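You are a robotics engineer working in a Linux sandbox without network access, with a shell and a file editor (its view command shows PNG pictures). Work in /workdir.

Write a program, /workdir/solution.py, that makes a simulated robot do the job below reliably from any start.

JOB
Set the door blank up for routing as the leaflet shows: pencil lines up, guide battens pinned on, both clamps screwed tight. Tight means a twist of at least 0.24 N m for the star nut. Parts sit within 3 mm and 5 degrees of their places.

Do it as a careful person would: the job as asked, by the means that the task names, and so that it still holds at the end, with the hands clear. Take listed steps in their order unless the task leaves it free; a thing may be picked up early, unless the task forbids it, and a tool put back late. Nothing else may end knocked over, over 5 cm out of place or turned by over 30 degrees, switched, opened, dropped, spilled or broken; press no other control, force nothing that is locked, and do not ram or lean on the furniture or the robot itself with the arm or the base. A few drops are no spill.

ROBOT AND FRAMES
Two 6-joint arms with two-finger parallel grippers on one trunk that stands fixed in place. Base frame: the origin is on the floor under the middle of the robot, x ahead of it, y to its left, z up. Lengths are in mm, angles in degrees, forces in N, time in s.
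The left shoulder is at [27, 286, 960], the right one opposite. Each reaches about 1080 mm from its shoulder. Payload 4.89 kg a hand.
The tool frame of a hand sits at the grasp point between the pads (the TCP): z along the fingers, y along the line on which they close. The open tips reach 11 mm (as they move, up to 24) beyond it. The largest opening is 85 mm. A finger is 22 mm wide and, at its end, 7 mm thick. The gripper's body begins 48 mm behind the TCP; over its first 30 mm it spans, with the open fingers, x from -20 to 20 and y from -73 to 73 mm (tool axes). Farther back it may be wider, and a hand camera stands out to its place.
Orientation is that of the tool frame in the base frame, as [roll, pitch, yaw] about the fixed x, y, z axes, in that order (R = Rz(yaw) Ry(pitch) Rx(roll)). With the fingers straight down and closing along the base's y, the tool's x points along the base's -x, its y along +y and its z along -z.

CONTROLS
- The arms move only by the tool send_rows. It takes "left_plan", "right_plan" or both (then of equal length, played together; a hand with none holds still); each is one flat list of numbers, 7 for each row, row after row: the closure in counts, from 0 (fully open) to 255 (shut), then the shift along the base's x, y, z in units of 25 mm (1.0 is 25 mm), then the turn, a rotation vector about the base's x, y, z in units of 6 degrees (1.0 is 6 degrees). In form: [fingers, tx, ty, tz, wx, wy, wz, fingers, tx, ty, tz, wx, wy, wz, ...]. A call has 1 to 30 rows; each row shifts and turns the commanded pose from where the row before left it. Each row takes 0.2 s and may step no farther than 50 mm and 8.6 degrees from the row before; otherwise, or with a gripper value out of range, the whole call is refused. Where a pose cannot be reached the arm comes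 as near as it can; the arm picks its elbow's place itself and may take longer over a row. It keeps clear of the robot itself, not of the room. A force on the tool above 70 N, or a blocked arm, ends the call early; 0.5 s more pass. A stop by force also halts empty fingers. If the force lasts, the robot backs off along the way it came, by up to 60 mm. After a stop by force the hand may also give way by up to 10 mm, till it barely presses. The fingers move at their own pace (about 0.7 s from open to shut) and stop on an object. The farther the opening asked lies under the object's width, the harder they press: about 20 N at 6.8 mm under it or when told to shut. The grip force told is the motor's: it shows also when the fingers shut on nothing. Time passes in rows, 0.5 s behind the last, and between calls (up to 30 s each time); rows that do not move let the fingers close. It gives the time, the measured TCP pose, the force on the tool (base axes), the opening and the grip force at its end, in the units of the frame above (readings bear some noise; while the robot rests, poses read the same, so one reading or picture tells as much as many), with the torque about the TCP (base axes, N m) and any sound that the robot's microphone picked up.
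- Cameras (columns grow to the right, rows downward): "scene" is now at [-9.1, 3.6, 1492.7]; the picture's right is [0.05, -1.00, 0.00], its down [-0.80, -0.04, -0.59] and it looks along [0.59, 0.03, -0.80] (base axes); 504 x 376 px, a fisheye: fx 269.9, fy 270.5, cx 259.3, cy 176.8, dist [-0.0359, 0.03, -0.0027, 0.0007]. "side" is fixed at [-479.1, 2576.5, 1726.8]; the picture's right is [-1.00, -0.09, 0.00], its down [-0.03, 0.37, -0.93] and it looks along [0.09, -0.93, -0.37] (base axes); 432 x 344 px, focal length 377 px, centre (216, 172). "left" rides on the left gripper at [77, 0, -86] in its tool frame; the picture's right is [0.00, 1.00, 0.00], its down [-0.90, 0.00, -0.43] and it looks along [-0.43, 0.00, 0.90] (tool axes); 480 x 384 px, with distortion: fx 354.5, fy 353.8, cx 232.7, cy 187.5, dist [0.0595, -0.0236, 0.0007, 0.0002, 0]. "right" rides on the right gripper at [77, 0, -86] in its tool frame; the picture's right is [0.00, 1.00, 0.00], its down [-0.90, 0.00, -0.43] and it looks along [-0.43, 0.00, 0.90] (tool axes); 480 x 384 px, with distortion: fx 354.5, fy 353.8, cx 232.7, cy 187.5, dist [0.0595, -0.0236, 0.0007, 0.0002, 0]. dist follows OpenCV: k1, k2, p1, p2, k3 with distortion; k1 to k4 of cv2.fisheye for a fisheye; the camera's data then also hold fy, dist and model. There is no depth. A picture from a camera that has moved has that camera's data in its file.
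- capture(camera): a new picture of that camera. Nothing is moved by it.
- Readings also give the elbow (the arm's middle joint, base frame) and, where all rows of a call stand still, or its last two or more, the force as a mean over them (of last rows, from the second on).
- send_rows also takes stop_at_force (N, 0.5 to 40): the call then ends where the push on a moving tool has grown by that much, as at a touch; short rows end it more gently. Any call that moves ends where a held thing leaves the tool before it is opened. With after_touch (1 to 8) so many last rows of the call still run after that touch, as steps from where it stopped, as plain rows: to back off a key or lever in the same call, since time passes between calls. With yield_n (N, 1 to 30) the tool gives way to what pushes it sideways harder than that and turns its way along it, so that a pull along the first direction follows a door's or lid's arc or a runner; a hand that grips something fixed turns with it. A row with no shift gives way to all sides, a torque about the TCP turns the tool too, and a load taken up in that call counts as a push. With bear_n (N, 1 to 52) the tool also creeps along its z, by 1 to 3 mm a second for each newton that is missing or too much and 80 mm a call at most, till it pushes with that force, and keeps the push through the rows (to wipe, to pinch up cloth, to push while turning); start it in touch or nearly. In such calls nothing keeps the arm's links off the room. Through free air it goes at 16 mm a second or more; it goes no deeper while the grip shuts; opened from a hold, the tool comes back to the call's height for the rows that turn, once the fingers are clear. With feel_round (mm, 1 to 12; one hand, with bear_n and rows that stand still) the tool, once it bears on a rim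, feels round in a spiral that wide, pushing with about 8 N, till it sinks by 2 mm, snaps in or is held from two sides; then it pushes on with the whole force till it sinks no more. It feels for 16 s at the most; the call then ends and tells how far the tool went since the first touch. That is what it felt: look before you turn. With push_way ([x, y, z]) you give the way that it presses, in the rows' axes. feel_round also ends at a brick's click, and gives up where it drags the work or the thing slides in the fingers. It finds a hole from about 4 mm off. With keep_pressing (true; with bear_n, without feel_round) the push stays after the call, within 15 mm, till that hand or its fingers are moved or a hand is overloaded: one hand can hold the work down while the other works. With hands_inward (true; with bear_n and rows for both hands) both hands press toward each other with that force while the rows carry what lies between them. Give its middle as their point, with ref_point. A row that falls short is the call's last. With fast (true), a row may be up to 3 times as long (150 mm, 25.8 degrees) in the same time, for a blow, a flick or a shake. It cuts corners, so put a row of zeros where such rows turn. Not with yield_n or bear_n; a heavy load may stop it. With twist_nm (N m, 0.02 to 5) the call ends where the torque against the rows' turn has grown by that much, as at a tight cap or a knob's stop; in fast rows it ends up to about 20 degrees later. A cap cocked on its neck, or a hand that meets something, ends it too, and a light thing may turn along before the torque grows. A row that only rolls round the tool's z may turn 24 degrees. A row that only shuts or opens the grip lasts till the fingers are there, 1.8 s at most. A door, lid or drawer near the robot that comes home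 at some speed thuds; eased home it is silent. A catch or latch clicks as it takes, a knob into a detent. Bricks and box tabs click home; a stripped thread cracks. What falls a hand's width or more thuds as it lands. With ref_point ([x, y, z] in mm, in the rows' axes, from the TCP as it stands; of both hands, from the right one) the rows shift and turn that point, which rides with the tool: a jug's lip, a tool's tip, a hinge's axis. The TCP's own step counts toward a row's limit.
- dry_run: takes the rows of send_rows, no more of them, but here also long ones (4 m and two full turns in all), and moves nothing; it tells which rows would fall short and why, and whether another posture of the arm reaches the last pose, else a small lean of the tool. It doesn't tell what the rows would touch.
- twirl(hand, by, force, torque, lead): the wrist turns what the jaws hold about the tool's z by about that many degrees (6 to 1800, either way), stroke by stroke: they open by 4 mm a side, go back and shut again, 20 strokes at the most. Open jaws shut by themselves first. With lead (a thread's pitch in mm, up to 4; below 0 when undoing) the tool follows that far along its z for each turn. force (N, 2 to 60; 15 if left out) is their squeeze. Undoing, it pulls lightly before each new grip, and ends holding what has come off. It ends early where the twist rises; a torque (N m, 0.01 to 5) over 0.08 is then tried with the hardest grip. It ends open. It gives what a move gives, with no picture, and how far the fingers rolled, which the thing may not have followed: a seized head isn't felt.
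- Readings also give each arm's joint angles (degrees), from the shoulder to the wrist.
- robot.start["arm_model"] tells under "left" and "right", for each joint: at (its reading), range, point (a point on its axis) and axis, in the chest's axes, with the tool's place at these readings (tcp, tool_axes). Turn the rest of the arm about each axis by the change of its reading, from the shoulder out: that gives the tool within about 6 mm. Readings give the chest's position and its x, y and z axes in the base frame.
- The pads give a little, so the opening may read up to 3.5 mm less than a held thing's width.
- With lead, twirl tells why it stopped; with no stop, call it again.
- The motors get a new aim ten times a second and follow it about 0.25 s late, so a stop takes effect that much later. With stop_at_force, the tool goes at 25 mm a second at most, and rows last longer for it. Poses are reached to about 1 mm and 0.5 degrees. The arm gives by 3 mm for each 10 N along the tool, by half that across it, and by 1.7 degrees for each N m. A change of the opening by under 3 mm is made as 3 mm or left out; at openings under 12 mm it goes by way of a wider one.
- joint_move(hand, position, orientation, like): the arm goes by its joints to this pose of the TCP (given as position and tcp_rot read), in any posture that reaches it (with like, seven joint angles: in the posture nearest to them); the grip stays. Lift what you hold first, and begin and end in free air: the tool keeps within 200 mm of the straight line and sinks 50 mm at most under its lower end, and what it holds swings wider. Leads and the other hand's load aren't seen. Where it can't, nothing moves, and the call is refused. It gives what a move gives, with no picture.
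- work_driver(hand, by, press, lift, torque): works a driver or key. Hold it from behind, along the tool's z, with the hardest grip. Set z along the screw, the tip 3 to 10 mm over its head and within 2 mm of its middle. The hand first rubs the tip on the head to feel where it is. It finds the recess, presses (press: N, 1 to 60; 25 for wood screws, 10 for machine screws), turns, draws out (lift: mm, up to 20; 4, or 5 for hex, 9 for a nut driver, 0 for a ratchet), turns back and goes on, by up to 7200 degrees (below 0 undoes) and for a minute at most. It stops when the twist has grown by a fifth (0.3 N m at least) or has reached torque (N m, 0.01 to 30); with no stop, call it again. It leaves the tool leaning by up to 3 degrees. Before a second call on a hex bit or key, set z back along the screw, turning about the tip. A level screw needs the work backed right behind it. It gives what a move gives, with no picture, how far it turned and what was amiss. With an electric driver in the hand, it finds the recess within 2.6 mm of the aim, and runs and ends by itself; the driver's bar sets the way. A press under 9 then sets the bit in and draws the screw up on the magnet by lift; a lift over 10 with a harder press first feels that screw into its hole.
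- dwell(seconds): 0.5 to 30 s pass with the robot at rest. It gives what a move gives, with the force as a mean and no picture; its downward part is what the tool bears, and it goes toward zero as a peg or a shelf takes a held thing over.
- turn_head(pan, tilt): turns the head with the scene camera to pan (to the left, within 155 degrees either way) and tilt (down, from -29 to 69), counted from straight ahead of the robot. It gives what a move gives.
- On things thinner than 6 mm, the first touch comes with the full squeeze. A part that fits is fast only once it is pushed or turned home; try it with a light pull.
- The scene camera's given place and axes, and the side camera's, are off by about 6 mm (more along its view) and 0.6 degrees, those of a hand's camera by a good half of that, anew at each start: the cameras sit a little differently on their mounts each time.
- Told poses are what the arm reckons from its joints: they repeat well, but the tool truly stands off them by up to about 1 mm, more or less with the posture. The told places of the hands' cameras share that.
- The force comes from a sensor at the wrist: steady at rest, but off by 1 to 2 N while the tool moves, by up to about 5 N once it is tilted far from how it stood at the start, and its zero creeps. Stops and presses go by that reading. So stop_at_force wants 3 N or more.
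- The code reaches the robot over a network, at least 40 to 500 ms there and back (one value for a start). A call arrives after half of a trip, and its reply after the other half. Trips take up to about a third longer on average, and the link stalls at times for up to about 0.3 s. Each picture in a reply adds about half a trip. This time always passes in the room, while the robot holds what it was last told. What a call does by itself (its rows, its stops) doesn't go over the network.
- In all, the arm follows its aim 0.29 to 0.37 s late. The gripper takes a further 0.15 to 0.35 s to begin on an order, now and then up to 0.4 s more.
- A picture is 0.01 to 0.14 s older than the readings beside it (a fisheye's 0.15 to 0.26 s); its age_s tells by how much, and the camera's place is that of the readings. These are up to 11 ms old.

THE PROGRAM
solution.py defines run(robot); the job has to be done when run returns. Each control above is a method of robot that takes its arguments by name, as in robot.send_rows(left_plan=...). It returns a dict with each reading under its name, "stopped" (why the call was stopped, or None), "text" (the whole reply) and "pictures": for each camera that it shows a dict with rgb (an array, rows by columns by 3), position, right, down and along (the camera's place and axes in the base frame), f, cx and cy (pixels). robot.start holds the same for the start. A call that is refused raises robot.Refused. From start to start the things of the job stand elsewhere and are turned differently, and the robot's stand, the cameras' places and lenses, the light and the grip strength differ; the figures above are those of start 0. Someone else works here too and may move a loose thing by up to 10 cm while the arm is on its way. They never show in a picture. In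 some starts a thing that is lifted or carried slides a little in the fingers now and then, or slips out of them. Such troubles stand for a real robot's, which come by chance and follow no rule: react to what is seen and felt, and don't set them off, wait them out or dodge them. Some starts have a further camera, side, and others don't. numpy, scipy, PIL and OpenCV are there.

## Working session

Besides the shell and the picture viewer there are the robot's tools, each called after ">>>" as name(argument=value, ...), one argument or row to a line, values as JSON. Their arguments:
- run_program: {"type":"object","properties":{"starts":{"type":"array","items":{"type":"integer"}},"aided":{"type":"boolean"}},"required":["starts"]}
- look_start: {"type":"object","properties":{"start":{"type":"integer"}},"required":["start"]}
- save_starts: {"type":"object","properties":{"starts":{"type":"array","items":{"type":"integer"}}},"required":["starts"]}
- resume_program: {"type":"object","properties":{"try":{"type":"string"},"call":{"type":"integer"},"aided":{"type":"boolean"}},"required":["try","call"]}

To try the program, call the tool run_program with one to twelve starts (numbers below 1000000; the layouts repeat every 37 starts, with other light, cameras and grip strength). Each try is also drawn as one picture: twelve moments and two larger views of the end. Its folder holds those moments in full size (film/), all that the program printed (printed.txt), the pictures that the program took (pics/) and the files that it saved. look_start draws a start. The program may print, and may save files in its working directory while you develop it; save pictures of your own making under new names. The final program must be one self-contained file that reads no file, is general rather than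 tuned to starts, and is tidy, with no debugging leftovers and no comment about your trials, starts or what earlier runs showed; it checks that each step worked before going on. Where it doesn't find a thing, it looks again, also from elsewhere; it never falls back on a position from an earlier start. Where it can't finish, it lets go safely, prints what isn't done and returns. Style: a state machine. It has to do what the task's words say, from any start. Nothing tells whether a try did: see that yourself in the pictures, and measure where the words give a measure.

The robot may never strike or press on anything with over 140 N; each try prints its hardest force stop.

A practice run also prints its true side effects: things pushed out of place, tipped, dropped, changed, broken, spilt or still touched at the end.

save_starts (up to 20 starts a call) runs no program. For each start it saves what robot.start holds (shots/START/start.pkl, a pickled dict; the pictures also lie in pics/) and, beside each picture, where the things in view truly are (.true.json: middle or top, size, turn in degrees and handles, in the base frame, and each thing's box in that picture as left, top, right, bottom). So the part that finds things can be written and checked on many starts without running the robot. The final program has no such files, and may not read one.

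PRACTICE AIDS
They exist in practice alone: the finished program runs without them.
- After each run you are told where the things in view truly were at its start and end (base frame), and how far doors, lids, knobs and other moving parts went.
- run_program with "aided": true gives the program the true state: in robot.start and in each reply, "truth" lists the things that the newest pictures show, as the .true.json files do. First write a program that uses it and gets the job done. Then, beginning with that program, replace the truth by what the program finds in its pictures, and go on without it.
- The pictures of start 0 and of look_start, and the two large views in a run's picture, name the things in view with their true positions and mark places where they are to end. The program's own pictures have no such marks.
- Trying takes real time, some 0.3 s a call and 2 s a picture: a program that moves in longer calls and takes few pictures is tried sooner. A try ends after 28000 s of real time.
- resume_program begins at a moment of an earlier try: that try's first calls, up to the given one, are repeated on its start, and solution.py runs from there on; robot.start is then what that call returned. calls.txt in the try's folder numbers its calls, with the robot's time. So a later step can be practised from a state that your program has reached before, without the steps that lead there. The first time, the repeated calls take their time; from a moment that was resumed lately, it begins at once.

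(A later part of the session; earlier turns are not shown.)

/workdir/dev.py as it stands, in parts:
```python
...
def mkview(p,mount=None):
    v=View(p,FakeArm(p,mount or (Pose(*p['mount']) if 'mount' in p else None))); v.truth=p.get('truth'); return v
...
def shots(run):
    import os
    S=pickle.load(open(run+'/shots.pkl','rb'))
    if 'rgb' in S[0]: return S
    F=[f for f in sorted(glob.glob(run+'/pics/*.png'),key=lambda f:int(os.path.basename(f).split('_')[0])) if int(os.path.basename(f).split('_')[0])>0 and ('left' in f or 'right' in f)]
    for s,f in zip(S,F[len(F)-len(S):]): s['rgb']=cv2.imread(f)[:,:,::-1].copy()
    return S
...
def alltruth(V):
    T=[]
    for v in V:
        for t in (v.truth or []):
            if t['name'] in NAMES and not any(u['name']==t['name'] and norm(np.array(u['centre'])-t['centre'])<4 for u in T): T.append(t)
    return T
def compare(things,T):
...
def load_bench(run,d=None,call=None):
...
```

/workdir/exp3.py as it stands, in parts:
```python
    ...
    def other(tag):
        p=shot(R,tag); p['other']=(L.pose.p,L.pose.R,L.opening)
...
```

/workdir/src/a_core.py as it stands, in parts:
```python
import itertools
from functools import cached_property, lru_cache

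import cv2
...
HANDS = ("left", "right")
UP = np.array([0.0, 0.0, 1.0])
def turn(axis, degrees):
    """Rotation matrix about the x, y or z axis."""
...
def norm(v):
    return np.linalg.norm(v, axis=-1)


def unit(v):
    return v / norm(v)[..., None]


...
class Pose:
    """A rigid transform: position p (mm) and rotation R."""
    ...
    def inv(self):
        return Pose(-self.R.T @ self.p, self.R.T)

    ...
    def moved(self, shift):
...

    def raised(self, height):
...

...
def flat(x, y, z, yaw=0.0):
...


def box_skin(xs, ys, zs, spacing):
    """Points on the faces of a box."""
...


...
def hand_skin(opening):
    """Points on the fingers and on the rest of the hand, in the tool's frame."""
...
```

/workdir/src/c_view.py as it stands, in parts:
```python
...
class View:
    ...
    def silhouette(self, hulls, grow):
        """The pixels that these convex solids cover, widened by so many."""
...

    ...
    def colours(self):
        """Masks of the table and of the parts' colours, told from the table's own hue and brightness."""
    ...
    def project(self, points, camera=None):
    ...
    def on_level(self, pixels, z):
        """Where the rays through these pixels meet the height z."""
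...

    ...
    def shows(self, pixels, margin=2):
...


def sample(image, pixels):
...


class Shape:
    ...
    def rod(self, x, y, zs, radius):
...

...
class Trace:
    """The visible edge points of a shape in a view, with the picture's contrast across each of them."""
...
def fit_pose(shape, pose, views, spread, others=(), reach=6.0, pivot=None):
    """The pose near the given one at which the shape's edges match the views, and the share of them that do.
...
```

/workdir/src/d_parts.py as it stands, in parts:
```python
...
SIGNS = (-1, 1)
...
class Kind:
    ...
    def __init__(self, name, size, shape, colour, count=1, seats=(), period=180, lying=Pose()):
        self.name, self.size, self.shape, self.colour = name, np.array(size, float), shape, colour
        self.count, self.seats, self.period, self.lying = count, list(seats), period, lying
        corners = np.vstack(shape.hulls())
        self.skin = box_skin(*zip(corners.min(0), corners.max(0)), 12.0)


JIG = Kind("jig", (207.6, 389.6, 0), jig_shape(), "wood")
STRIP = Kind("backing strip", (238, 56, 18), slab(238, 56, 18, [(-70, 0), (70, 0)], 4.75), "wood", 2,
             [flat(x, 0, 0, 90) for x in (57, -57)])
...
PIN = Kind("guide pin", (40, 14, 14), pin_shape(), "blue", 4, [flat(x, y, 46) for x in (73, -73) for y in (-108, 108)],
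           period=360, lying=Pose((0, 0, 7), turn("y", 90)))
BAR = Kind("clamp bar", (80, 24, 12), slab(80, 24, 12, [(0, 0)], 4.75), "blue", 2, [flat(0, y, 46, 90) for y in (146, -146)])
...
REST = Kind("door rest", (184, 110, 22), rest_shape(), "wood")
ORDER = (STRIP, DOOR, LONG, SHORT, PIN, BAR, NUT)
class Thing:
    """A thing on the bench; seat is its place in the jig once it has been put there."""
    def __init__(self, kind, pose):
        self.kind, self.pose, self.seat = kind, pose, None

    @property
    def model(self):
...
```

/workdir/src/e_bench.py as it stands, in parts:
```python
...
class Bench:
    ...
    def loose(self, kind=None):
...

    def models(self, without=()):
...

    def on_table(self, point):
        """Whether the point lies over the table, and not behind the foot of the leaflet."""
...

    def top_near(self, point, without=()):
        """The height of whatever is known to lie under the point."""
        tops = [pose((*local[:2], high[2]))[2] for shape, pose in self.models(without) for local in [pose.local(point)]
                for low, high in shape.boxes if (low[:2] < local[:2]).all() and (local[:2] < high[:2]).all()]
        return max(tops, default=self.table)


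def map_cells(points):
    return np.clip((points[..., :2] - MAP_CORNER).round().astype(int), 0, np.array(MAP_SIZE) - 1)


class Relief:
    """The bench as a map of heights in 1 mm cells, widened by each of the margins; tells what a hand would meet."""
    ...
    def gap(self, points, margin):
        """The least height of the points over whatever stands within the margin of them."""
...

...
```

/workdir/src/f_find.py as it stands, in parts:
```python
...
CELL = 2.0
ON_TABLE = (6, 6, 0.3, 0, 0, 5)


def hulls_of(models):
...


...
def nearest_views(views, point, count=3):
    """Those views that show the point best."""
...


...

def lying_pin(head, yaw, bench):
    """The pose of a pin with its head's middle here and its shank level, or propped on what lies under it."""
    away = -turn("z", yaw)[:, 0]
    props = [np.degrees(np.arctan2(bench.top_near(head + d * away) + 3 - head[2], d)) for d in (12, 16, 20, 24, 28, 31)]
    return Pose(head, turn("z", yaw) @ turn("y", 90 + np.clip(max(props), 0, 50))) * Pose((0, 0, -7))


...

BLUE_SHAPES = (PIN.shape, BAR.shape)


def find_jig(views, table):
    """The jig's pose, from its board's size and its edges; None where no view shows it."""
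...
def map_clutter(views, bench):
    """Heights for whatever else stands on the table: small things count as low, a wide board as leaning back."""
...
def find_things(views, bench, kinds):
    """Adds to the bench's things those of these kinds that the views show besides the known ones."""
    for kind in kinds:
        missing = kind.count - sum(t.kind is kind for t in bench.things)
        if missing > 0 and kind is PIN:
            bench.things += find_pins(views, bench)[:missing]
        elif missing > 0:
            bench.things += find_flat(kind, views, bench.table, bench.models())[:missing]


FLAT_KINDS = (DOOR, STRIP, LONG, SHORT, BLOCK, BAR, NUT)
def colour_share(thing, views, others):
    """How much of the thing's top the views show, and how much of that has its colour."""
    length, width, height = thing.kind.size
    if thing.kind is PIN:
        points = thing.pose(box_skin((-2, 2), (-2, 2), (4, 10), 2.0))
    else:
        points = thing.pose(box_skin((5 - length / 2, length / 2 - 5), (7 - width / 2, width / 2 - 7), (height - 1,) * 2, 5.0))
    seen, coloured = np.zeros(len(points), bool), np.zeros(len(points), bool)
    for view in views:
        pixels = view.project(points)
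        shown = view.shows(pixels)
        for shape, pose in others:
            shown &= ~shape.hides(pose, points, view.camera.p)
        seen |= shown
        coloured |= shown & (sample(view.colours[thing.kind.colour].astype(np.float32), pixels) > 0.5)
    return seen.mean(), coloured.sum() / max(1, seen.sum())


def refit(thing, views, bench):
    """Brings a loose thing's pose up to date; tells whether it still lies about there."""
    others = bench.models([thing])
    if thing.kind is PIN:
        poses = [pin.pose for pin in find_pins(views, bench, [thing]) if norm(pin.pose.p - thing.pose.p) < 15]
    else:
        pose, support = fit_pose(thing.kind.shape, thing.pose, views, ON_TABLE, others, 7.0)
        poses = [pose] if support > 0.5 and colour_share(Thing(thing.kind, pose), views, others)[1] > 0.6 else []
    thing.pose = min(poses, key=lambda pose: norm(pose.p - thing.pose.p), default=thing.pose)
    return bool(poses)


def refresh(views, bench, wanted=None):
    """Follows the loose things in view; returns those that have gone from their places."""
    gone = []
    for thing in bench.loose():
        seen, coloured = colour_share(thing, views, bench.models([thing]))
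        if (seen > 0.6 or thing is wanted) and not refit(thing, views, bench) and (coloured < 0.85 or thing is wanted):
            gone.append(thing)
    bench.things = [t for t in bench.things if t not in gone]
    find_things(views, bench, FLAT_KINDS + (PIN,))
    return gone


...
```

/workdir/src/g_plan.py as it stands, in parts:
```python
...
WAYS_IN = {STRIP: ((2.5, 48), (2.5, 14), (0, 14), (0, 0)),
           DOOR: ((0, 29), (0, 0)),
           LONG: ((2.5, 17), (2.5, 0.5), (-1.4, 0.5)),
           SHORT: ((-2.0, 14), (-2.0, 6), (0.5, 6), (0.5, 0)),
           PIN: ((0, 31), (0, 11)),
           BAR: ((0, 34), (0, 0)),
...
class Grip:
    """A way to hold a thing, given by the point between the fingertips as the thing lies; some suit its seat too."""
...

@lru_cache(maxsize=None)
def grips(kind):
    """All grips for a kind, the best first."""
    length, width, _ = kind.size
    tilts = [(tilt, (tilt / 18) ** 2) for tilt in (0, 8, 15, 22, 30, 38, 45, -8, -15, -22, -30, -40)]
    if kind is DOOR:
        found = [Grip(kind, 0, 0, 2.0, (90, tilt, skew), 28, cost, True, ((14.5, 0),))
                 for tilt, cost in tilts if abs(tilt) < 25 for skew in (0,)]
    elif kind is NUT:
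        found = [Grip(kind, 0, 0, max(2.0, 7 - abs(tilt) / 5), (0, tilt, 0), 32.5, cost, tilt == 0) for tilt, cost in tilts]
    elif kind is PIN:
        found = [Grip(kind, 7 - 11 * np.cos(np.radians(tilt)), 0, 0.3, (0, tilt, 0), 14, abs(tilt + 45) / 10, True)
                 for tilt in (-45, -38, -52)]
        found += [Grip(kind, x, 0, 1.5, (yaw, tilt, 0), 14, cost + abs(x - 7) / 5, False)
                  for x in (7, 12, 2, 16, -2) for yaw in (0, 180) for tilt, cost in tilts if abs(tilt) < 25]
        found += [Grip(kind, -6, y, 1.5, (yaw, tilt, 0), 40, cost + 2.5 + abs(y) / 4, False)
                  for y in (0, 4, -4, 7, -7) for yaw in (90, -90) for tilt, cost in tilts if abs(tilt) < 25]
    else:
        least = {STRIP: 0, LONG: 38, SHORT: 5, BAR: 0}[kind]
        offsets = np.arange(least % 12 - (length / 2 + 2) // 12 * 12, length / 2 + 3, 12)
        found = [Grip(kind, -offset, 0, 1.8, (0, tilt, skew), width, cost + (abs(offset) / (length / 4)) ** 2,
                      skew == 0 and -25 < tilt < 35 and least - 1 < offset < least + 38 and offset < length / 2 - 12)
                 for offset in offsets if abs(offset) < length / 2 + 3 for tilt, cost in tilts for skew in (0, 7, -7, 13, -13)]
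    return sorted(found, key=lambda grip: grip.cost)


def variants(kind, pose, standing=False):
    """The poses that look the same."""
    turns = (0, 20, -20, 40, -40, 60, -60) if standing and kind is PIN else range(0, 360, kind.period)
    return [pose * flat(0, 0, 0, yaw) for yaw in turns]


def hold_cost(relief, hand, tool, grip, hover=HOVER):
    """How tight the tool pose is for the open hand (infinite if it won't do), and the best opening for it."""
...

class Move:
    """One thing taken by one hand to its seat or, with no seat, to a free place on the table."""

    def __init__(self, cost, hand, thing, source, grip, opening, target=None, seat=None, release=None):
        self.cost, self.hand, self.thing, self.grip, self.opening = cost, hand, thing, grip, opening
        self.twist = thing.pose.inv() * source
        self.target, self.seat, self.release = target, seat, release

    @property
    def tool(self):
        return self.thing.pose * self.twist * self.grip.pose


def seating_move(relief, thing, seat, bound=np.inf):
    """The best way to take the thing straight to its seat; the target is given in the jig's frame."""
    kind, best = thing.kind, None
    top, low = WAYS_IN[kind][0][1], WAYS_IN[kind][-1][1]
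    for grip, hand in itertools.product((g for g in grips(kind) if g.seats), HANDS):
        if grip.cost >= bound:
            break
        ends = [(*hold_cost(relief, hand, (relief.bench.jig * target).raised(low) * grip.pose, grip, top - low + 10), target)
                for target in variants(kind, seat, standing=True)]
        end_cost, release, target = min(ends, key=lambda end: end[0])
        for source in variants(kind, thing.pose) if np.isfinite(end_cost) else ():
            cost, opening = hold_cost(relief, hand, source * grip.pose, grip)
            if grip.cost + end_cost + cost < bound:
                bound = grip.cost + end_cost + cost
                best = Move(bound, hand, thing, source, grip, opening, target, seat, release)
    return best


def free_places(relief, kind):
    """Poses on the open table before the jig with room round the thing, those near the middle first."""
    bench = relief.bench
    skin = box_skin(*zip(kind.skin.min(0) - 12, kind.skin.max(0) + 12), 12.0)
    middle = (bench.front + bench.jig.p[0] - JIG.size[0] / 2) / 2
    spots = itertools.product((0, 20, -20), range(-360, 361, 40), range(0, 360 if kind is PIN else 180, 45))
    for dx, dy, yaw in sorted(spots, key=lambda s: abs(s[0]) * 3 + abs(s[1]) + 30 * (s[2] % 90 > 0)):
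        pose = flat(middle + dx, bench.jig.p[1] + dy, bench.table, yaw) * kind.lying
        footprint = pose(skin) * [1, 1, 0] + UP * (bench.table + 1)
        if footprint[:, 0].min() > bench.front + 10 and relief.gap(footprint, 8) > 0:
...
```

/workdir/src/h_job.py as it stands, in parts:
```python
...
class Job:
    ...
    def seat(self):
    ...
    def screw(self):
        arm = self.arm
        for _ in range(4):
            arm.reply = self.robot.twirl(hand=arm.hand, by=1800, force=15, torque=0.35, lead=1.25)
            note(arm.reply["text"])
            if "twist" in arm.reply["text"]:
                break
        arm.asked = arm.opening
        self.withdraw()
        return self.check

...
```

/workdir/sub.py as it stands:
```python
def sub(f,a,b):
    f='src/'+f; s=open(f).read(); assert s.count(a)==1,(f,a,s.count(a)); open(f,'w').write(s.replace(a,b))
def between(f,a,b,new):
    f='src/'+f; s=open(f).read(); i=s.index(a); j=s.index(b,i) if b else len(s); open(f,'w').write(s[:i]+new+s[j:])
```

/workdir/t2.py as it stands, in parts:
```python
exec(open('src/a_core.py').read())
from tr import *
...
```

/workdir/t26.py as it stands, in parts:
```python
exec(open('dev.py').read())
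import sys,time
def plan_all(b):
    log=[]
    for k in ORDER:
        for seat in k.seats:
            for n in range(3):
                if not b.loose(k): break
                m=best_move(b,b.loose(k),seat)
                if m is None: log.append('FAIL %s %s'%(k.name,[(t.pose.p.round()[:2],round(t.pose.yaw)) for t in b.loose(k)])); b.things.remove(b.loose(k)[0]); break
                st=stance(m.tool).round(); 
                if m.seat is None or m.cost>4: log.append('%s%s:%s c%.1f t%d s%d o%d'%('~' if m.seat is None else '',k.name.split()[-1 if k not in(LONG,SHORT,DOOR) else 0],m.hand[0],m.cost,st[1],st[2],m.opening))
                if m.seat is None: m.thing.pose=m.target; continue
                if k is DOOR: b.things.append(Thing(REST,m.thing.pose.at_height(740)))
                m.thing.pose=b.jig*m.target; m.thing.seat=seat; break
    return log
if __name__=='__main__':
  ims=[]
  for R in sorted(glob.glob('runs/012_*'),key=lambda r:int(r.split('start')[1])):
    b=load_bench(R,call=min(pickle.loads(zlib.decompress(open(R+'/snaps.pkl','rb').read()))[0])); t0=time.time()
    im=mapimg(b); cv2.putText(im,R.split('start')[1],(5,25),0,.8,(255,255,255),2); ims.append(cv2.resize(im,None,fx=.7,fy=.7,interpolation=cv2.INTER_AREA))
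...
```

View /workdir/v/a.png

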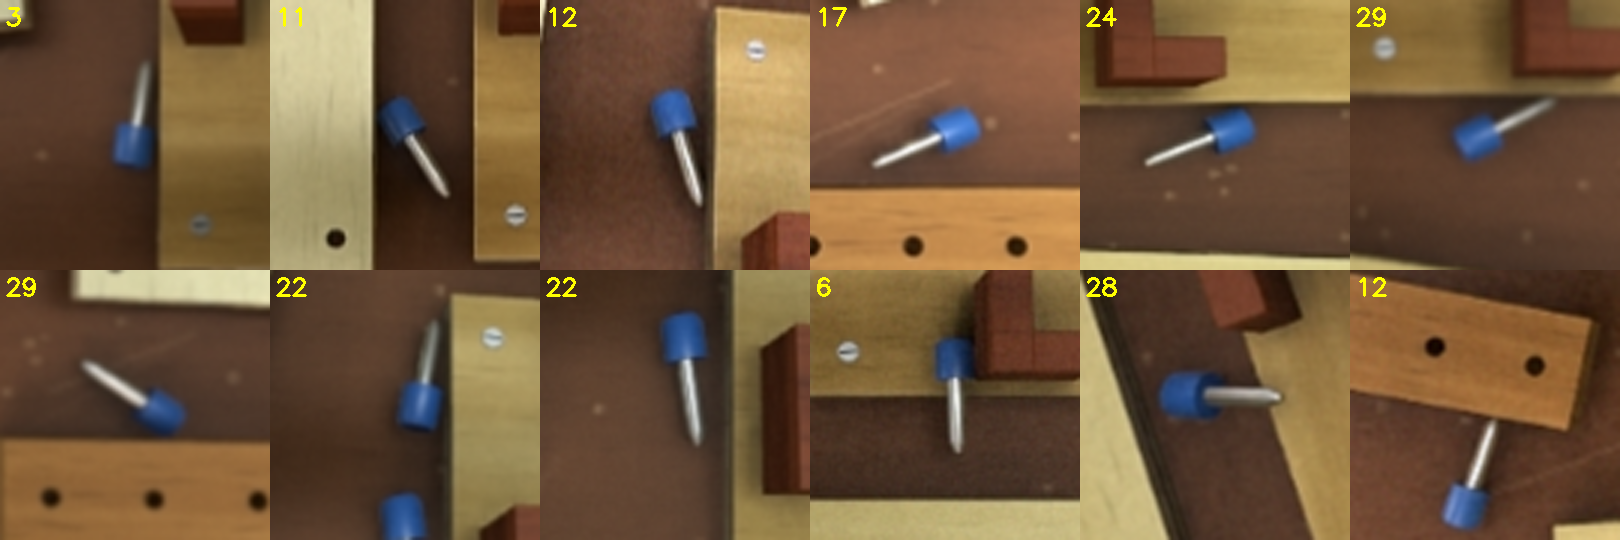

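```bash
cd /workdir && python3 - <<'E'
from sub import *
# ---- bench
between('e_bench.py','    def top_near(self','def map_cells','''    def fills(self, points, without=()):
        """Which of the points lie in the table or in something known."""
        inside = points[..., 2] < self.table
        for shape, pose in self.models(without):
            local = pose.local(points)
            for low, high in shape.boxes:
                inside |= ((low < local) & (local < high)).all(-1)
        return inside

    def in_the_way(self, kind, seat):
        """The loose parts that lie in or over a seat."""
        place = self.jig * seat
        return [t for t in self.loose() if t.kind in ORDER
                and (np.abs(place.local(t.pose(t.kind.skin))[:, :2]) < np.abs(kind.skin[:, :2]).max(0) + 2).all(1).any()]


''')
# ---- parts
sub('d_parts.py','''        self.skin = box_skin(*zip(corners.min(0), corners.max(0)), 12.0)
''','''        self.skin = box_skin(*zip(corners.min(0), corners.max(0)), 12.0)
        tops = [box_skin(*zip(low[:2] + 5, high[:2] - 5), (high[2],) * 2, 5.0) for low, high in shape.boxes]
        _, (low, high), radius = max(shape.rods, key=lambda rod: rod[2], default=(0, (0, 0), 0))
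        self.patch = np.vstack(tops or [box_skin(*[(-radius / 3, radius / 3)] * 2, (low + 4, high - 2), 2.0)])
''')
sub('d_parts.py','''        self.kind, self.pose, self.seat = kind, pose, None
''','''        self.kind, self.pose, self.seat = kind, pose, None
        self.failures = Counter()
''')
sub('a_core.py','import itertools\n','import itertools\nfrom collections import Counter\n')
# ---- find
between('f_find.py','def lying_pin','BLUE_SHAPES = (','''SHANK = np.array([(0, 0, z) for z in range(-21, -2, 2)], float)


def pin_pose(head, yaw, rise):
    """A pin with its head's middle here and its shank rising by so many degrees."""
    return Pose(head, turn("z", yaw) @ turn("y", 90 + rise)) * Pose((0, 0, -7))


def lying_pin_fits(head, views, bench, without):
    """Fits of a pin that lies on its head here, for the directions in which a shank stands out most."""
    poses = [pin_pose(head, yaw, 0) for yaw in range(0, 360, 6)]
    lines = np.array([[pose(SHANK + (0, y, 0)) for y in (-5.5, 0, 5.5)] for pose in poses])
    contrast = np.zeros(len(poses))
    for view in views:
        pixels = view.project(lines)
        left, middle, right = np.moveaxis(sample(view.tone, pixels), 1, 0)
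        contrast += (np.minimum(norm(middle - left), norm(middle - right)).clip(0, 0.5) * view.shows(pixels).all(1)).mean(1)
    peaks = (contrast >= np.maximum(np.roll(contrast, 1), np.roll(contrast, -1))) & (contrast > 0.7 * contrast.max())
    fits = []
    for i in [i for i in np.argsort(-contrast) if peaks[i] and contrast[i] > 0.07 * len(views)][:3]:
        propped = [pin_pose(head, 6 * i, rise) for rise in range(0, 52, 2)]
        free = ~bench.fills(np.array([pose(SHANK) for pose in propped]) - 3 * UP, without).any(1)
        fits.append(fit_pose(PIN.shape, propped[free.argmax()], views, PIN_AT_REST, bench.models(without), 4.5, flat(*head)))
    return fits


def leaning_pin_fits(head, views, bench, without):
    """Fits of a pin that holds its head up here, in any direction that is free."""
    poses = [pin_pose(head, yaw, rise) for rise in range(-84, 30, 12)
             for yaw in np.arange(0, 360, 14 / np.cos(np.radians(rise)))]
    free = ~bench.fills(np.array([pose(SHANK) for pose in poses]) + UP, without).any(1)
    poses = sorted(itertools.compress(poses, free), key=lambda pose: -sum(Trace(v, PIN.shape, pose, reach=2).clearness for v in views))
    return [fit_pose(PIN.shape, pose, views, (3, 3, 3, 6, 6, 0), bench.models(without), 4.5, pose * Pose((0, 0, 7)))
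            for pose in poses[:5]]


def pin_fits(view, centre, views, bench, without):
    """Fits of a pin to a blue patch: lying on something level, or where the other views show blue too."""
    ray = np.array([view.on_level(centre, bench.table + height)[0] for height in np.arange(7, 90, 2.0)])
    heads = [view.on_level(centre, level + 7)[0] for level in (bench.table, *(bench.jig.p[2] + np.array([0, 18, 30, 46])))]
    heads = [h for h in heads if bench.fills(h - 9 * UP, without) and not bench.fills(h, without)] or heads[:1]
    showing = lambda head: [v for v in nearest_views(views, head) if v.shows(v.project(head))]
    fits = [fit for head in heads for fit in lying_pin_fits(head, showing(head), bench, without)]
    votes = sum(sample(v.colours["blue"].astype(np.float32), v.project(ray)) * v.shows(v.project(ray)) for v in views)
    agreed = ray[votes > votes.max() - 0.5]
    if max((fit[1] for fit in fits), default=0) < 0.7 and np.ptp(agreed[:, 2]) < 45 and agreed[:, 2].mean() > bench.table + 13:
        fits += leaning_pin_fits(agreed.mean(0), showing(agreed.mean(0)), bench, without)
    return fits


def find_pins(views, bench, without=()):
    """Fits of the pins that the views show besides the known ones, the best first."""
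    pins, blue_things = [], hulls_of(t.model for t in bench.things if t.kind.colour == "blue" and t not in without)
    for view in views:
        blue = view.colours["blue"] & ~view.hidden & ~view.silhouette(blue_things, 2)
        _, _, stats, centres = cv2.connectedComponentsWithStats(blue.astype(np.uint8))
        for area, centre in zip(stats[1:, cv2.CC_STAT_AREA], centres[1:]):
            point = view.on_level(centre, bench.table + 7)[0]
            scale = view.K[0, 0] / norm(point - view.camera.p)
            if (70 < area / scale ** 2 < 520 and bench.on_table(point)
                    and all(norm(view.project(pose((0, 0, 7))) - centre) > 9 * scale for pose, _ in pins)):
                pins += sorted(pin_fits(view, centre, views, bench, without), key=lambda fit: fit[1])[-1:]
                pins = [fit for fit in pins if fit[1] > 0.45]
    return sorted(pins, key=lambda fit: -fit[1])


''')
sub('f_find.py','''BLUE_SHAPES = (PIN.shape, BAR.shape)


''','')
sub('f_find.py','ON_TABLE = (6, 6, 0.3, 0, 0, 5)\n','ON_TABLE = (6, 6, 0.3, 0, 0, 5)\nPIN_AT_REST = (3, 3, 0.3, 0, 0, 8)\n')
sub('f_find.py','bench.things += find_pins(views, bench)[:missing]','bench.things += [Thing(PIN, pose) for pose, _ in find_pins(views, bench)[:missing]]')
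between('f_find.py','''    length, width, height = thing.kind.size
    if thing.kind is PIN:''','    seen, coloured = np.zeros','    points = thing.pose(thing.kind.patch)\n')
between('f_find.py','def refit(','def refresh','''def refit(thing, views, bench):
    """Brings a loose thing's pose up to date; tells whether it still lies about there."""
    kind, others = thing.kind, bench.models([thing])
    if kind is PIN:
        fits = [fit_pose(PIN.shape, thing.pose, views, PIN_AT_REST, others, 4.5, flat(*thing.pose((0, 0, 7))))]
        fits += [(pose, support - 0.05) for pose, support in find_pins(views, bench, [thing]) if norm(pose.p - thing.pose.p) < 15]
    else:
        fits = [fit_pose(kind.shape, thing.pose, views, ON_TABLE, others, 7.0, flat(*thing.pose.p))]
    fits = [fit for fit in fits if fit[1] > 0.45 and colour_share(Thing(kind, fit[0]), views, others)[1] > 0.6]
    thing.pose = max(fits, key=lambda fit: fit[1], default=[thing.pose])[0]
    return bool(fits)


''')
sub('f_find.py','''    bench.things = [t for t in bench.things if t not in gone]''','''    bench.things = [t for t in bench.things if t not in gone or t.kind is REST]''')
# ---- plan
sub('g_plan.py','''    elif kind is PIN:
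        found = [Grip(kind, 7 - 11 * np.cos(np.radians(tilt)), 0, 0.3, (0, tilt, 0), 14, abs(tilt + 45) / 10, True)
                 for tilt in (-45, -38, -52)]
        found += [Grip(kind, x, 0, 1.5, (yaw, tilt, 0), 14, cost + abs(x - 7) / 5, False)
                  for x in (7, 12, 2, 16, -2) for yaw in (0, 180) for tilt, cost in tilts if abs(tilt) < 25]
        found += [Grip(kind, -6, y, 1.5, (yaw, tilt, 0), 40, cost + 2.5 + abs(y) / 4, False)
                  for y in (0, 4, -4, 7, -7) for yaw in (90, -90) for tilt, cost in tilts if abs(tilt) < 25]
''','''    elif kind is PIN:
        found = [Grip(kind, 7 - 11 * np.cos(np.radians(tilt)), 0, 0.3, (0, tilt, 0), 14, abs(tilt + 45) / 10, True)
                 for tilt in (-45, -38, -52)]
        found += [Grip(kind, x, 0, 1.5, (yaw, tilt, 0), 14 if x > -10 else 6, cost + extra, False)
                  for x, extra in ((7, 0), (12, 1), (2, 1), (16, 1.8), (-2, 1.8), (-14, 2), (-20, 2.5), (-26, 3.5))
                  for yaw in (0, 180) for tilt, cost in tilts if abs(tilt) < 25]
        found += [Grip(kind, -6, y, 1.5, (yaw, tilt, 0), 40, cost + 3 + abs(y) / 4, False)
                  for y in (0, 4, -4) for yaw in (90, -90) for tilt, cost in tilts if abs(tilt) < 25]
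        found += [Grip(kind, x, 0, low, (yaw, tilt * np.cos(np.radians(yaw)), 0), 14, 2 + x / 5, False)
                  for x, low in ((3, -4), (6, -4), (3, 0), (6, 0)) for yaw in (0, 180) for tilt in (-65, -85)]
''')
sub('g_plan.py','''def variants(kind, pose, standing=False):
    """The poses that look the same."""
    turns = (0, 20, -20, 40, -40, 60, -60) if standing and kind is PIN else range(0, 360, kind.period)
''','''@lru_cache(maxsize=None)
def presses(kind):
    """Ways to bear on a lying thing with the shut fingertips, the best first."""
    length, _, height = kind.size
    if kind is PIN:
        spots = [(7, y, yaw, 0, abs(y) / 6) for y in (0, 3, -3, 6, -6) for yaw in (90, -90)]
    else:
        spots = [(x, 0, yaw, tilt, abs(x) / 40 + tilt / 30) for x in (0, length / 4, -length / 4)
                 for yaw in range(0, 360, 30) for tilt in (0, 15, 30, 45)]
    found = []
    for x, y, yaw, tilt, cost in spots:
        ahead = turn("z", yaw)[:, 0] * 11 * np.cos(np.radians(tilt)) * (tilt > 0)
        found.append(Grip(kind, x + ahead[0], y + ahead[1], height, (yaw, tilt, 0), 0, cost, False, ((0, 0),)))
    return sorted(found, key=lambda grip: grip.cost)


def variants(kind, pose):
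    """The poses that look the same."""
    turns = (0, 20, -20, 40, -40, 60, -60) if kind is PIN and pose.lean < 15 else range(0, 360, kind.period)
''')
between('g_plan.py','class Move:',None,'''class Move:
    """One thing taken by one hand to its seat or, with no seat, carried or dragged to a free place on the table."""

    def __init__(self, cost, hand, thing, source, grip, opening):
        self.cost, self.hand, self.thing, self.grip = cost, hand, thing, grip
        self.opening = self.release = opening
        self.twist = thing.pose.inv() * source
        self.target = self.seat = None

    @property
    def tool(self):
        return self.thing.pose * self.twist * self.grip.pose


def picks(relief, thing, options, leeway=1.0):
    """Ways to get at the thing with these grips, from the best to those that cost so much more."""
    found, bound = [], np.inf
    for grip in options:
        if grip.cost > bound:
            break
        for hand, source in itertools.product(HANDS, variants(thing.kind, thing.pose)):
            cost, opening = hold_cost(relief, hand, source * grip.pose, grip)
            cost += grip.cost + 2 * thing.failures[grip]
            if np.isfinite(cost):
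                found.append(Move(cost, hand, thing, source, grip, opening))
                bound = min(bound, cost + leeway)
    return sorted((move for move in found if move.cost <= bound), key=lambda move: move.cost)


def seating_move(relief, thing, seat):
    """The best way to take the thing straight to its seat; the target is given in the jig's frame."""
    kind, moves = thing.kind, []
    top, low = WAYS_IN[kind][0][1], WAYS_IN[kind][-1][1]
    for move in picks(relief, thing, [grip for grip in grips(kind) if grip.seats], np.inf):
        if moves and move.cost > min(other.cost for other in moves):
            break
        ends = [(*hold_cost(relief, move.hand, (relief.bench.jig * target).raised(low) * move.grip.pose, move.grip, top - low + 10),
                 target) for target in variants(kind, seat)]
        cost, move.release, move.target = min(ends, key=lambda end: end[0])
        move.cost, move.seat = move.cost + cost, seat
        moves += [move] * bool(np.isfinite(cost))
    return min(moves, key=lambda move: move.cost, default=None)


def free_places(relief, kind):
    """Poses on the open table before the jig with room round the thing, those near the middle first."""
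    bench = relief.bench
    skin = box_skin(*zip(kind.skin.min(0) - 12, kind.skin.max(0) + 12), 12.0)
    middle = (bench.front + bench.jig.p[0] - JIG.size[0] / 2) / 2
    spots = itertools.product((0, 20, -20), range(-360, 361, 40), range(0, 360 if kind is PIN else 180, 45))
    for dx, dy, yaw in sorted(spots, key=lambda s: abs(s[0]) * 3 + abs(s[1]) + 30 * (s[2] % 90 > 0)):
        pose = flat(middle + dx, bench.jig.p[1] + dy, bench.table, yaw) * kind.lying
        footprint = pose(skin) * [1, 1, 0] + UP * (bench.table + 1)
        if footprint[:, 0].min() > bench.front + 10 and relief.gap(footprint, 8) > 0:
            yield pose


def staging_move(relief, thing, seat, starts=None):
    """A way to lay the thing down where it can be taken to its seat from."""
    kind, plans = thing.kind, []
    starts = starts or picks(relief, thing, grips(kind))[:4]
    for place in free_places(relief, kind) if starts else ():
        options = [(move.cost + hold_cost(relief, move.hand, resting(relief, target, move.grip), move.grip)[0], move, target)
                   for move in starts for target in variants(kind, place)]
        cost, move, target = min(options, key=lambda option: option[0])
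        onward = np.isfinite(cost) and seating_move(relief, Thing(kind, place), seat)
        if onward:
            plans.append((cost + onward.cost + 0.05 * len(plans), move, target))
        if len(plans) == 5:
            break
    if not plans:
        return None
    cost, move, move.target = min(plans, key=lambda plan: plan[0])
    move.cost = cost + 2
    return move


def resting(relief, place, grip):
    """The tool's pose that has a thing at a place on the table or, if the fingers stand out under it, just over it."""
    tool = place * grip.pose
    return tool.raised(max(0.0, relief.bench.table + 0.6 - tool(hand_skin(round(grip.width))[0])[:, 2].min()))


def dragging_move(relief, thing):
    """A way to slide the thing to where the fingers get round it; a pin only along itself, as it rolls otherwise."""
    kind, bench, plans = thing.kind, relief.bench, []
    if kind is PIN:
        ways = [side * unit(thing.pose.R[:, 2] * [1, 1, 0]) for side in SIGNS]
        core = thing.pose([(0, 0, z) for z in range(-21, 15, 5)])
    else:
        ways = [turn("z", thing.pose.yaw + angle)[:, 0] for angle in range(0, 360, 30)]
        core = thing.pose(box_skin(*zip(3 - kind.size[:2] / 2, kind.size[:2] / 2 - 3), (2, 2), 6.0))
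    starts = picks(relief, thing, presses(kind), 1.5)[:8]
    for way in ways:
        able = starts
        for distance in range(10, 161, 10):
            shift = distance * way
            able = [m for m in able if np.isfinite(hold_cost(relief, m.hand, m.tool.moved(shift), m.grip)[0])]
            if not able or relief.gap(core + shift, 1) < 0 or (core + shift)[:, 0].min() < bench.front + 20:
                break
            onward = distance % 20 == 0 and picks(relief, Thing(kind, thing.pose.moved(shift)), grips(kind), 0.0)
            if onward:
                plans.append((able[0].cost + onward[0].cost + distance / 60, able[0], thing.pose.moved(shift)))
            if onward and onward[0].cost < 1:
                break
    if not plans:
        return None
    cost, move, move.target = min(plans, key=lambda plan: plan[0])
    move.cost = cost + 6
    return move


def best_move(bench, things, seat, aside=False):
    """The best move toward filling the seat with one of these things, or toward setting one aside."""
    reliefs = [(Relief(bench, [thing]), thing) for thing in things]
    moves = [] if aside else [seating_move(*pair, seat) for pair in reliefs]
    if all(move is None or move.cost > 6 for move in moves):
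        moves += [staging_move(*pair, seat) for pair in reliefs]
    if all(move is None or move.cost > 7.5 for move in moves):
        moves += [dragging_move(*pair) for pair in reliefs]
    return min(filter(None, moves), key=lambda move: move.cost, default=None)
''')
E
cat > t22.py <<'E'
exec(open('dev.py').read())
exec(open('t26.py').read().split("if __name__")[0].split('import sys,time')[1].replace("'~' if m.seat is None else ''","'>' if m.grip.width==0 else '~' if m.seat is None else ''").replace('m.cost,st[1],st[2],m.opening))',"m.cost,st[1],st[2],m.opening if m.grip.width else norm(m.target.p-m.thing.pose.p)))").replace('range(3)','range(4)'))
import sys,time
for R in sorted(glob.glob(sys.argv[1]),key=lambda r:int(r.split('start')[1])):
    S=shots(R); SN,_=pickle.loads(zlib.decompress(open(R+'/snaps.pkl','rb').read())); d=SN[min(SN)]
    V=[mkview(s,Pose(*d['mounts'][s['cam']])) for s in S[1:9]]
    b=load_bench(R,call=min(SN)); b.things=[]; t0=time.time()
    find_things(V,b,FLAT_KINDS); map_clutter(V,b); find_things(V,b,(PIN,)); map_clutter(V,b)
    print(R,len(b.things),'%.0fs'%(time.time()-t0),[c for c in compare(b.things,alltruth(V)) if c[:3]!='off'],[t for t in b.loose(PIN) if abs(t.pose.lean-90)>1 or t.pose.p[2]>750])
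    t0=time.time(); log=plan_all(b); print('     %.0fs'%(time.time()-t0),' | '.join(log),flush=True)
E
python3 t22.py 'runs/012_*'
```

```text
runs/012_start3 16 11s [] [guide pin at (815.3, 508.2, 749.0; yaw 100.79, lean 79.72)]
     6s short:r c4.5 t22 s0 o35 | >short:r c8.3 t30 s0 o59 | ~short:r c2.9 t-8 s0 o42 | ~pin:l c3.1 t-25 s-2 o32 | >pin:l c10.7 t0 s0 o60 | ~nut:r c2.0 t0 s0 o50
runs/012_start5 16 8s [] []
     12s ~long:r c6.8 t-8 s-7 o32 | >long:r c14.9 t30 s0 o60 | ~long:r c9.3 t-30 s0 o35 | pin:l c4.9 t-45 s0 o25 | ~nut:r c2.0 t0 s0 o50
runs/012_start6 16 8s [] [guide pin at (741.0, 101.4, 762.4; yaw 1.37, lean 90.00)]
     2s ~long:r c4.6 t8 s0 o42 | short:r c6.0 t0 s0 o30 | ~pin:l c4.3 t0 s0 o24 | ~pin:r c4.9 t8 s0 o24 | ~nut:r c2.0 t0 s0 o50
runs/012_start11 16 9s ['MISS guide pin [777.0, 175.0, 747.0]', 'EXTRA guide pin at (786.9, 182.9, 760.7; yaw -163.30, lean 120.48)'] [guide pin at (786.9, 182.9, 760.7; yaw -163.30, lean 120.48)]
     2s ~pin:l c5.2 t-5 s-31 o58 | ~pin:l c6.4 t0 s0 o58 | ~nut:r c2.0 t0 s0 o50 | ~nut:r c2.7 t15 s0 o50
runs/012_start12 16 9s [] []
     6s >short:r c8.5 t30 s0 o59 | ~pin:l c3.5 t0 s0 o32 | >pin:l c10.4 t0 s0 o40 | ~pin:l c4.6 t8 s0 o32 | ~nut:r c2.0 t0 s0 o50 | ~nut:r c2.2 t8 s0 o50
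runs/012_start17 16 9s [] []
     4s ~long:r c5.1 t8 s0 o42 | ~short:r c6.5 t-8 s-7 o32 | ~short:r c7.3 t15 s-7 o32 | ~pin:l c5.6 t0 s0 o58 | >pin:l c7.6 t0 s0 o40 | ~nut:r c2.0 t0 s0 o50
runs/012_start22 16 10s [] [guide pin at (909.5, 163.5, 752.2; yaw -21.41, lean 107.87)]
     2s pin:l c4.3 t-52 s0 o20 | ~pin:r c4.2 t0 s0 o24 | ~pin:l c5.3 t3 s-2 o24 | >pin:l c10.6 t0 s0 o80 | ~pin:l c4.1 t8 s0 o25 | ~nut:r c2.1 t0 s0 o50
runs/012_start24 16 10s [] [guide pin at (612.6, 270.2, 746.0; yaw 107.34, lean 86.57)]
     2s ~pin:l c2.2 t0 s0 o32 | ~pin:l c2.2 t-3 s1 o32 | FAIL guide pin [(array([723.,  50.]), -65)] | ~nut:r c2.0 t0 s0 o50 | ~nut:r c2.9 t-15 s0 o50
runs/012_start26 16 9s [] [guide pin at (727.4, 318.7, 764.4; yaw 133.00, lean 19.81)]
     4s ~short:r c7.8 t-15 s-7 o32 | ~pin:r c2.3 t0 s0 o32 | ~pin:l c4.7 t-58 s29 o32 | ~nut:r c2.0 t0 s0 o50
runs/012_start28 16 10s ['MISS guide pin [725.0, 44.0, 753.0]', 'EXTRA guide pin at (1004.7, -178.1, 762.6; yaw -136.18, lean 34.93)'] [guide pin at (1004.7, -178.1, 762.6; yaw -136.18, lean 34.93)]
     1s short:r c5.8 t30 s0 o42 | FAIL guide pin [(array([1005., -178.]), -136)] | ~nut:r c2.0 t0 s0 o50 | ~nut:r c5.4 t22 s0 o43
runs/012_start29 16 9s [] []
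     3s ~pin:r c2.5 t0 s0 o32 | ~pin:l c7.5 t0 s0 o12 | >pin:r c9.8 t0 s0 o39 | ~nut:r c2.0 t0 s0 o50 | ~nut:r c2.2 t8 s0 o50
runs/012_start33 16 8s [] []
     5s long:r c6.0 t30 s0 o42 | >short:r c8.9 t30 s0 o100 | ~nut:r c2.0 t0 s0 o50
```

```bash
cd /workdir && python3 - <<'E'
from sub import *
between('f_find.py','def leaning_pin_fits','def pin_fits','''def leans(pose, bench, without):
    """Whether a pin can stand like this: its tip on something, its head against something, and clear of both."""
    collar = np.array([(11 * np.cos(a), 11 * np.sin(a), z) for a in np.arange(12) * np.pi / 6 for z in (-4, 7)])
    return (bench.fills(pose((0, 0, -26)) - 6 * UP, without) and bench.fills(pose(collar), without).any()
            and not bench.fills(pose(SHANK) + UP, without).any())


def leaning_pin_fits(head, views, bench, without):
    """Fits of a pin that holds its head up here."""
    poses = [pin_pose(head, yaw, rise) for rise in range(-84, -11, 12) for yaw in np.arange(0, 360, 14 / np.cos(np.radians(rise)))]
    poses = sorted((pose for pose in poses if leans(pose, bench, without)),
                   key=lambda pose: -sum(Trace(view, PIN.shape, pose, reach=2).clearness for view in views))
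    fits = [fit_pose(PIN.shape, pose, views, (3, 3, 3, 6, 6, 0), bench.models(without), 4.5, pose * Pose((0, 0, 7)))
            for pose in poses[:5]]
    return [(pose, support - 0.1) for pose, support in fits if pose.lean < 75 and leans(pose, bench, without)]


''')
sub('g_plan.py',"spots = [(7, y, yaw, 0, abs(y) / 6) for y in (0, 3, -3, 6, -6) for yaw in (90, -90)]","spots = [(7, y, yaw, 0, abs(y) / 6) for y in (0, 3, -3, 6, -6) for yaw in range(0, 360, 15)]")
E
python3 - <<'E'
s=open('/workdir/t22.py').read()
s=s.replace("find_things(V,b,(PIN,))","P=find_pins(V,b); print([round(p[1],2) for p in P],end=' '); b.things+=[Thing(PIN,p[0]) for p in P[:4]]")
open('/workdir/t22.py','w').write(s)
E
cd /workdir; (python3 t22.py 'runs/012_start2*' > v/o1.txt &  python3 t22.py 'runs/012_start[13]*' > v/o2.txt; wait); cat v/o1.txt v/o2.txt
```

```text
[0.74, 0.71, 0.68, 0.63, 0.58] runs/012_start22 16 10s [] []
     4s pin:l c4.3 t-52 s0 o20 | ~pin:r c4.2 t0 s0 o24 | >pin:l c12.8 t0 s0 o19 | ~pin:l c7.8 t0 s0 o58 | >pin:l c10.0 t0 s0 o80 | ~pin:l c4.1 t8 s0 o25 | ~nut:r c2.1 t0 s0 o50
[0.73, 0.64, 0.56, 0.52] runs/012_start24 16 10s [] []
     2s ~pin:l c2.2 t0 s0 o32 | >pin:r c9.2 t0 s0 o60 | ~pin:l c3.1 t8 s0 o25 | ~nut:r c2.0 t0 s0 o50 | ~nut:r c2.9 t-15 s0 o50
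[0.86, 0.82, 0.7, 0.67] runs/012_start26 16 11s [] [guide pin at (727.4, 318.7, 764.4; yaw 133.00, lean 19.81)]
     7s ~short:r c7.8 t-15 s-7 o32 | ~pin:r c2.3 t0 s0 o32 | ~pin:l c4.7 t-58 s29 o32 | ~nut:r c2.0 t0 s0 o50
[0.74, 0.72, 0.67, 0.59] runs/012_start28 16 11s [] [guide pin at (720.1, 45.9, 750.4; yaw -27.97, lean 112.00)]
     1s short:r c5.8 t30 s0 o42 | ~nut:r c2.0 t0 s0 o50 | ~nut:r c5.4 t22 s0 o43
[0.88, 0.72, 0.72, 0.61] runs/012_start29 16 10s [] []
     3s ~pin:r c2.5 t0 s0 o32 | ~pin:l c7.5 t0 s0 o12 | >pin:l c7.6 t0 s0 o39 | ~nut:r c2.0 t0 s0 o50 | ~nut:r c2.2 t8 s0 o50
[0.8, 0.65, 0.63, 0.61] runs/012_start3 16 11s [] []
     7s short:r c4.5 t22 s0 o35 | >short:r c8.3 t30 s0 o59 | ~short:r c2.9 t-8 s0 o42 | ~pin:l c3.4 t-15 s0 o32 | >pin:l c8.8 t0 s0 o60 | ~nut:r c2.0 t0 s0 o50
[0.81, 0.66, 0.62, 0.61, 0.46] runs/012_start11 16 10s ['MISS guide pin [777.0, 175.0, 747.0]', 'EXTRA guide pin at (794.1, 185.0, 747.5; yaw -154.09, lean 90.00)'] []
     2s ~pin:l c5.7 t8 s0 o58 | ~pin:l c6.4 t0 s0 o58 | ~nut:r c2.0 t0 s0 o50 | ~nut:r c2.7 t15 s0 o50
[0.81, 0.75, 0.7, 0.66] runs/012_start12 16 10s [] []
     7s >short:r c8.5 t30 s0 o59 | ~pin:l c3.5 t0 s0 o32 | >pin:l c9.3 t0 s0 o40 | ~pin:l c4.6 t8 s0 o32 | ~nut:r c2.0 t0 s0 o50 | ~nut:r c2.2 t8 s0 o50
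[0.83, 0.8, 0.66, 0.64] runs/012_start17 16 11s [] []
     4s ~long:r c5.1 t8 s0 o42 | ~short:r c6.5 t-8 s-7 o32 | ~short:r c7.3 t15 s-7 o32 | ~pin:l c5.6 t0 s0 o58 | >pin:l c7.6 t0 s0 o40 | ~nut:r c2.0 t0 s0 o50
[0.84, 0.77, 0.67, 0.67] runs/012_start33 16 10s [] []
     6s long:r c6.0 t30 s0 o42 | >short:r c8.9 t30 s0 o100 | ~nut:r c2.0 t0 s0 o50
```

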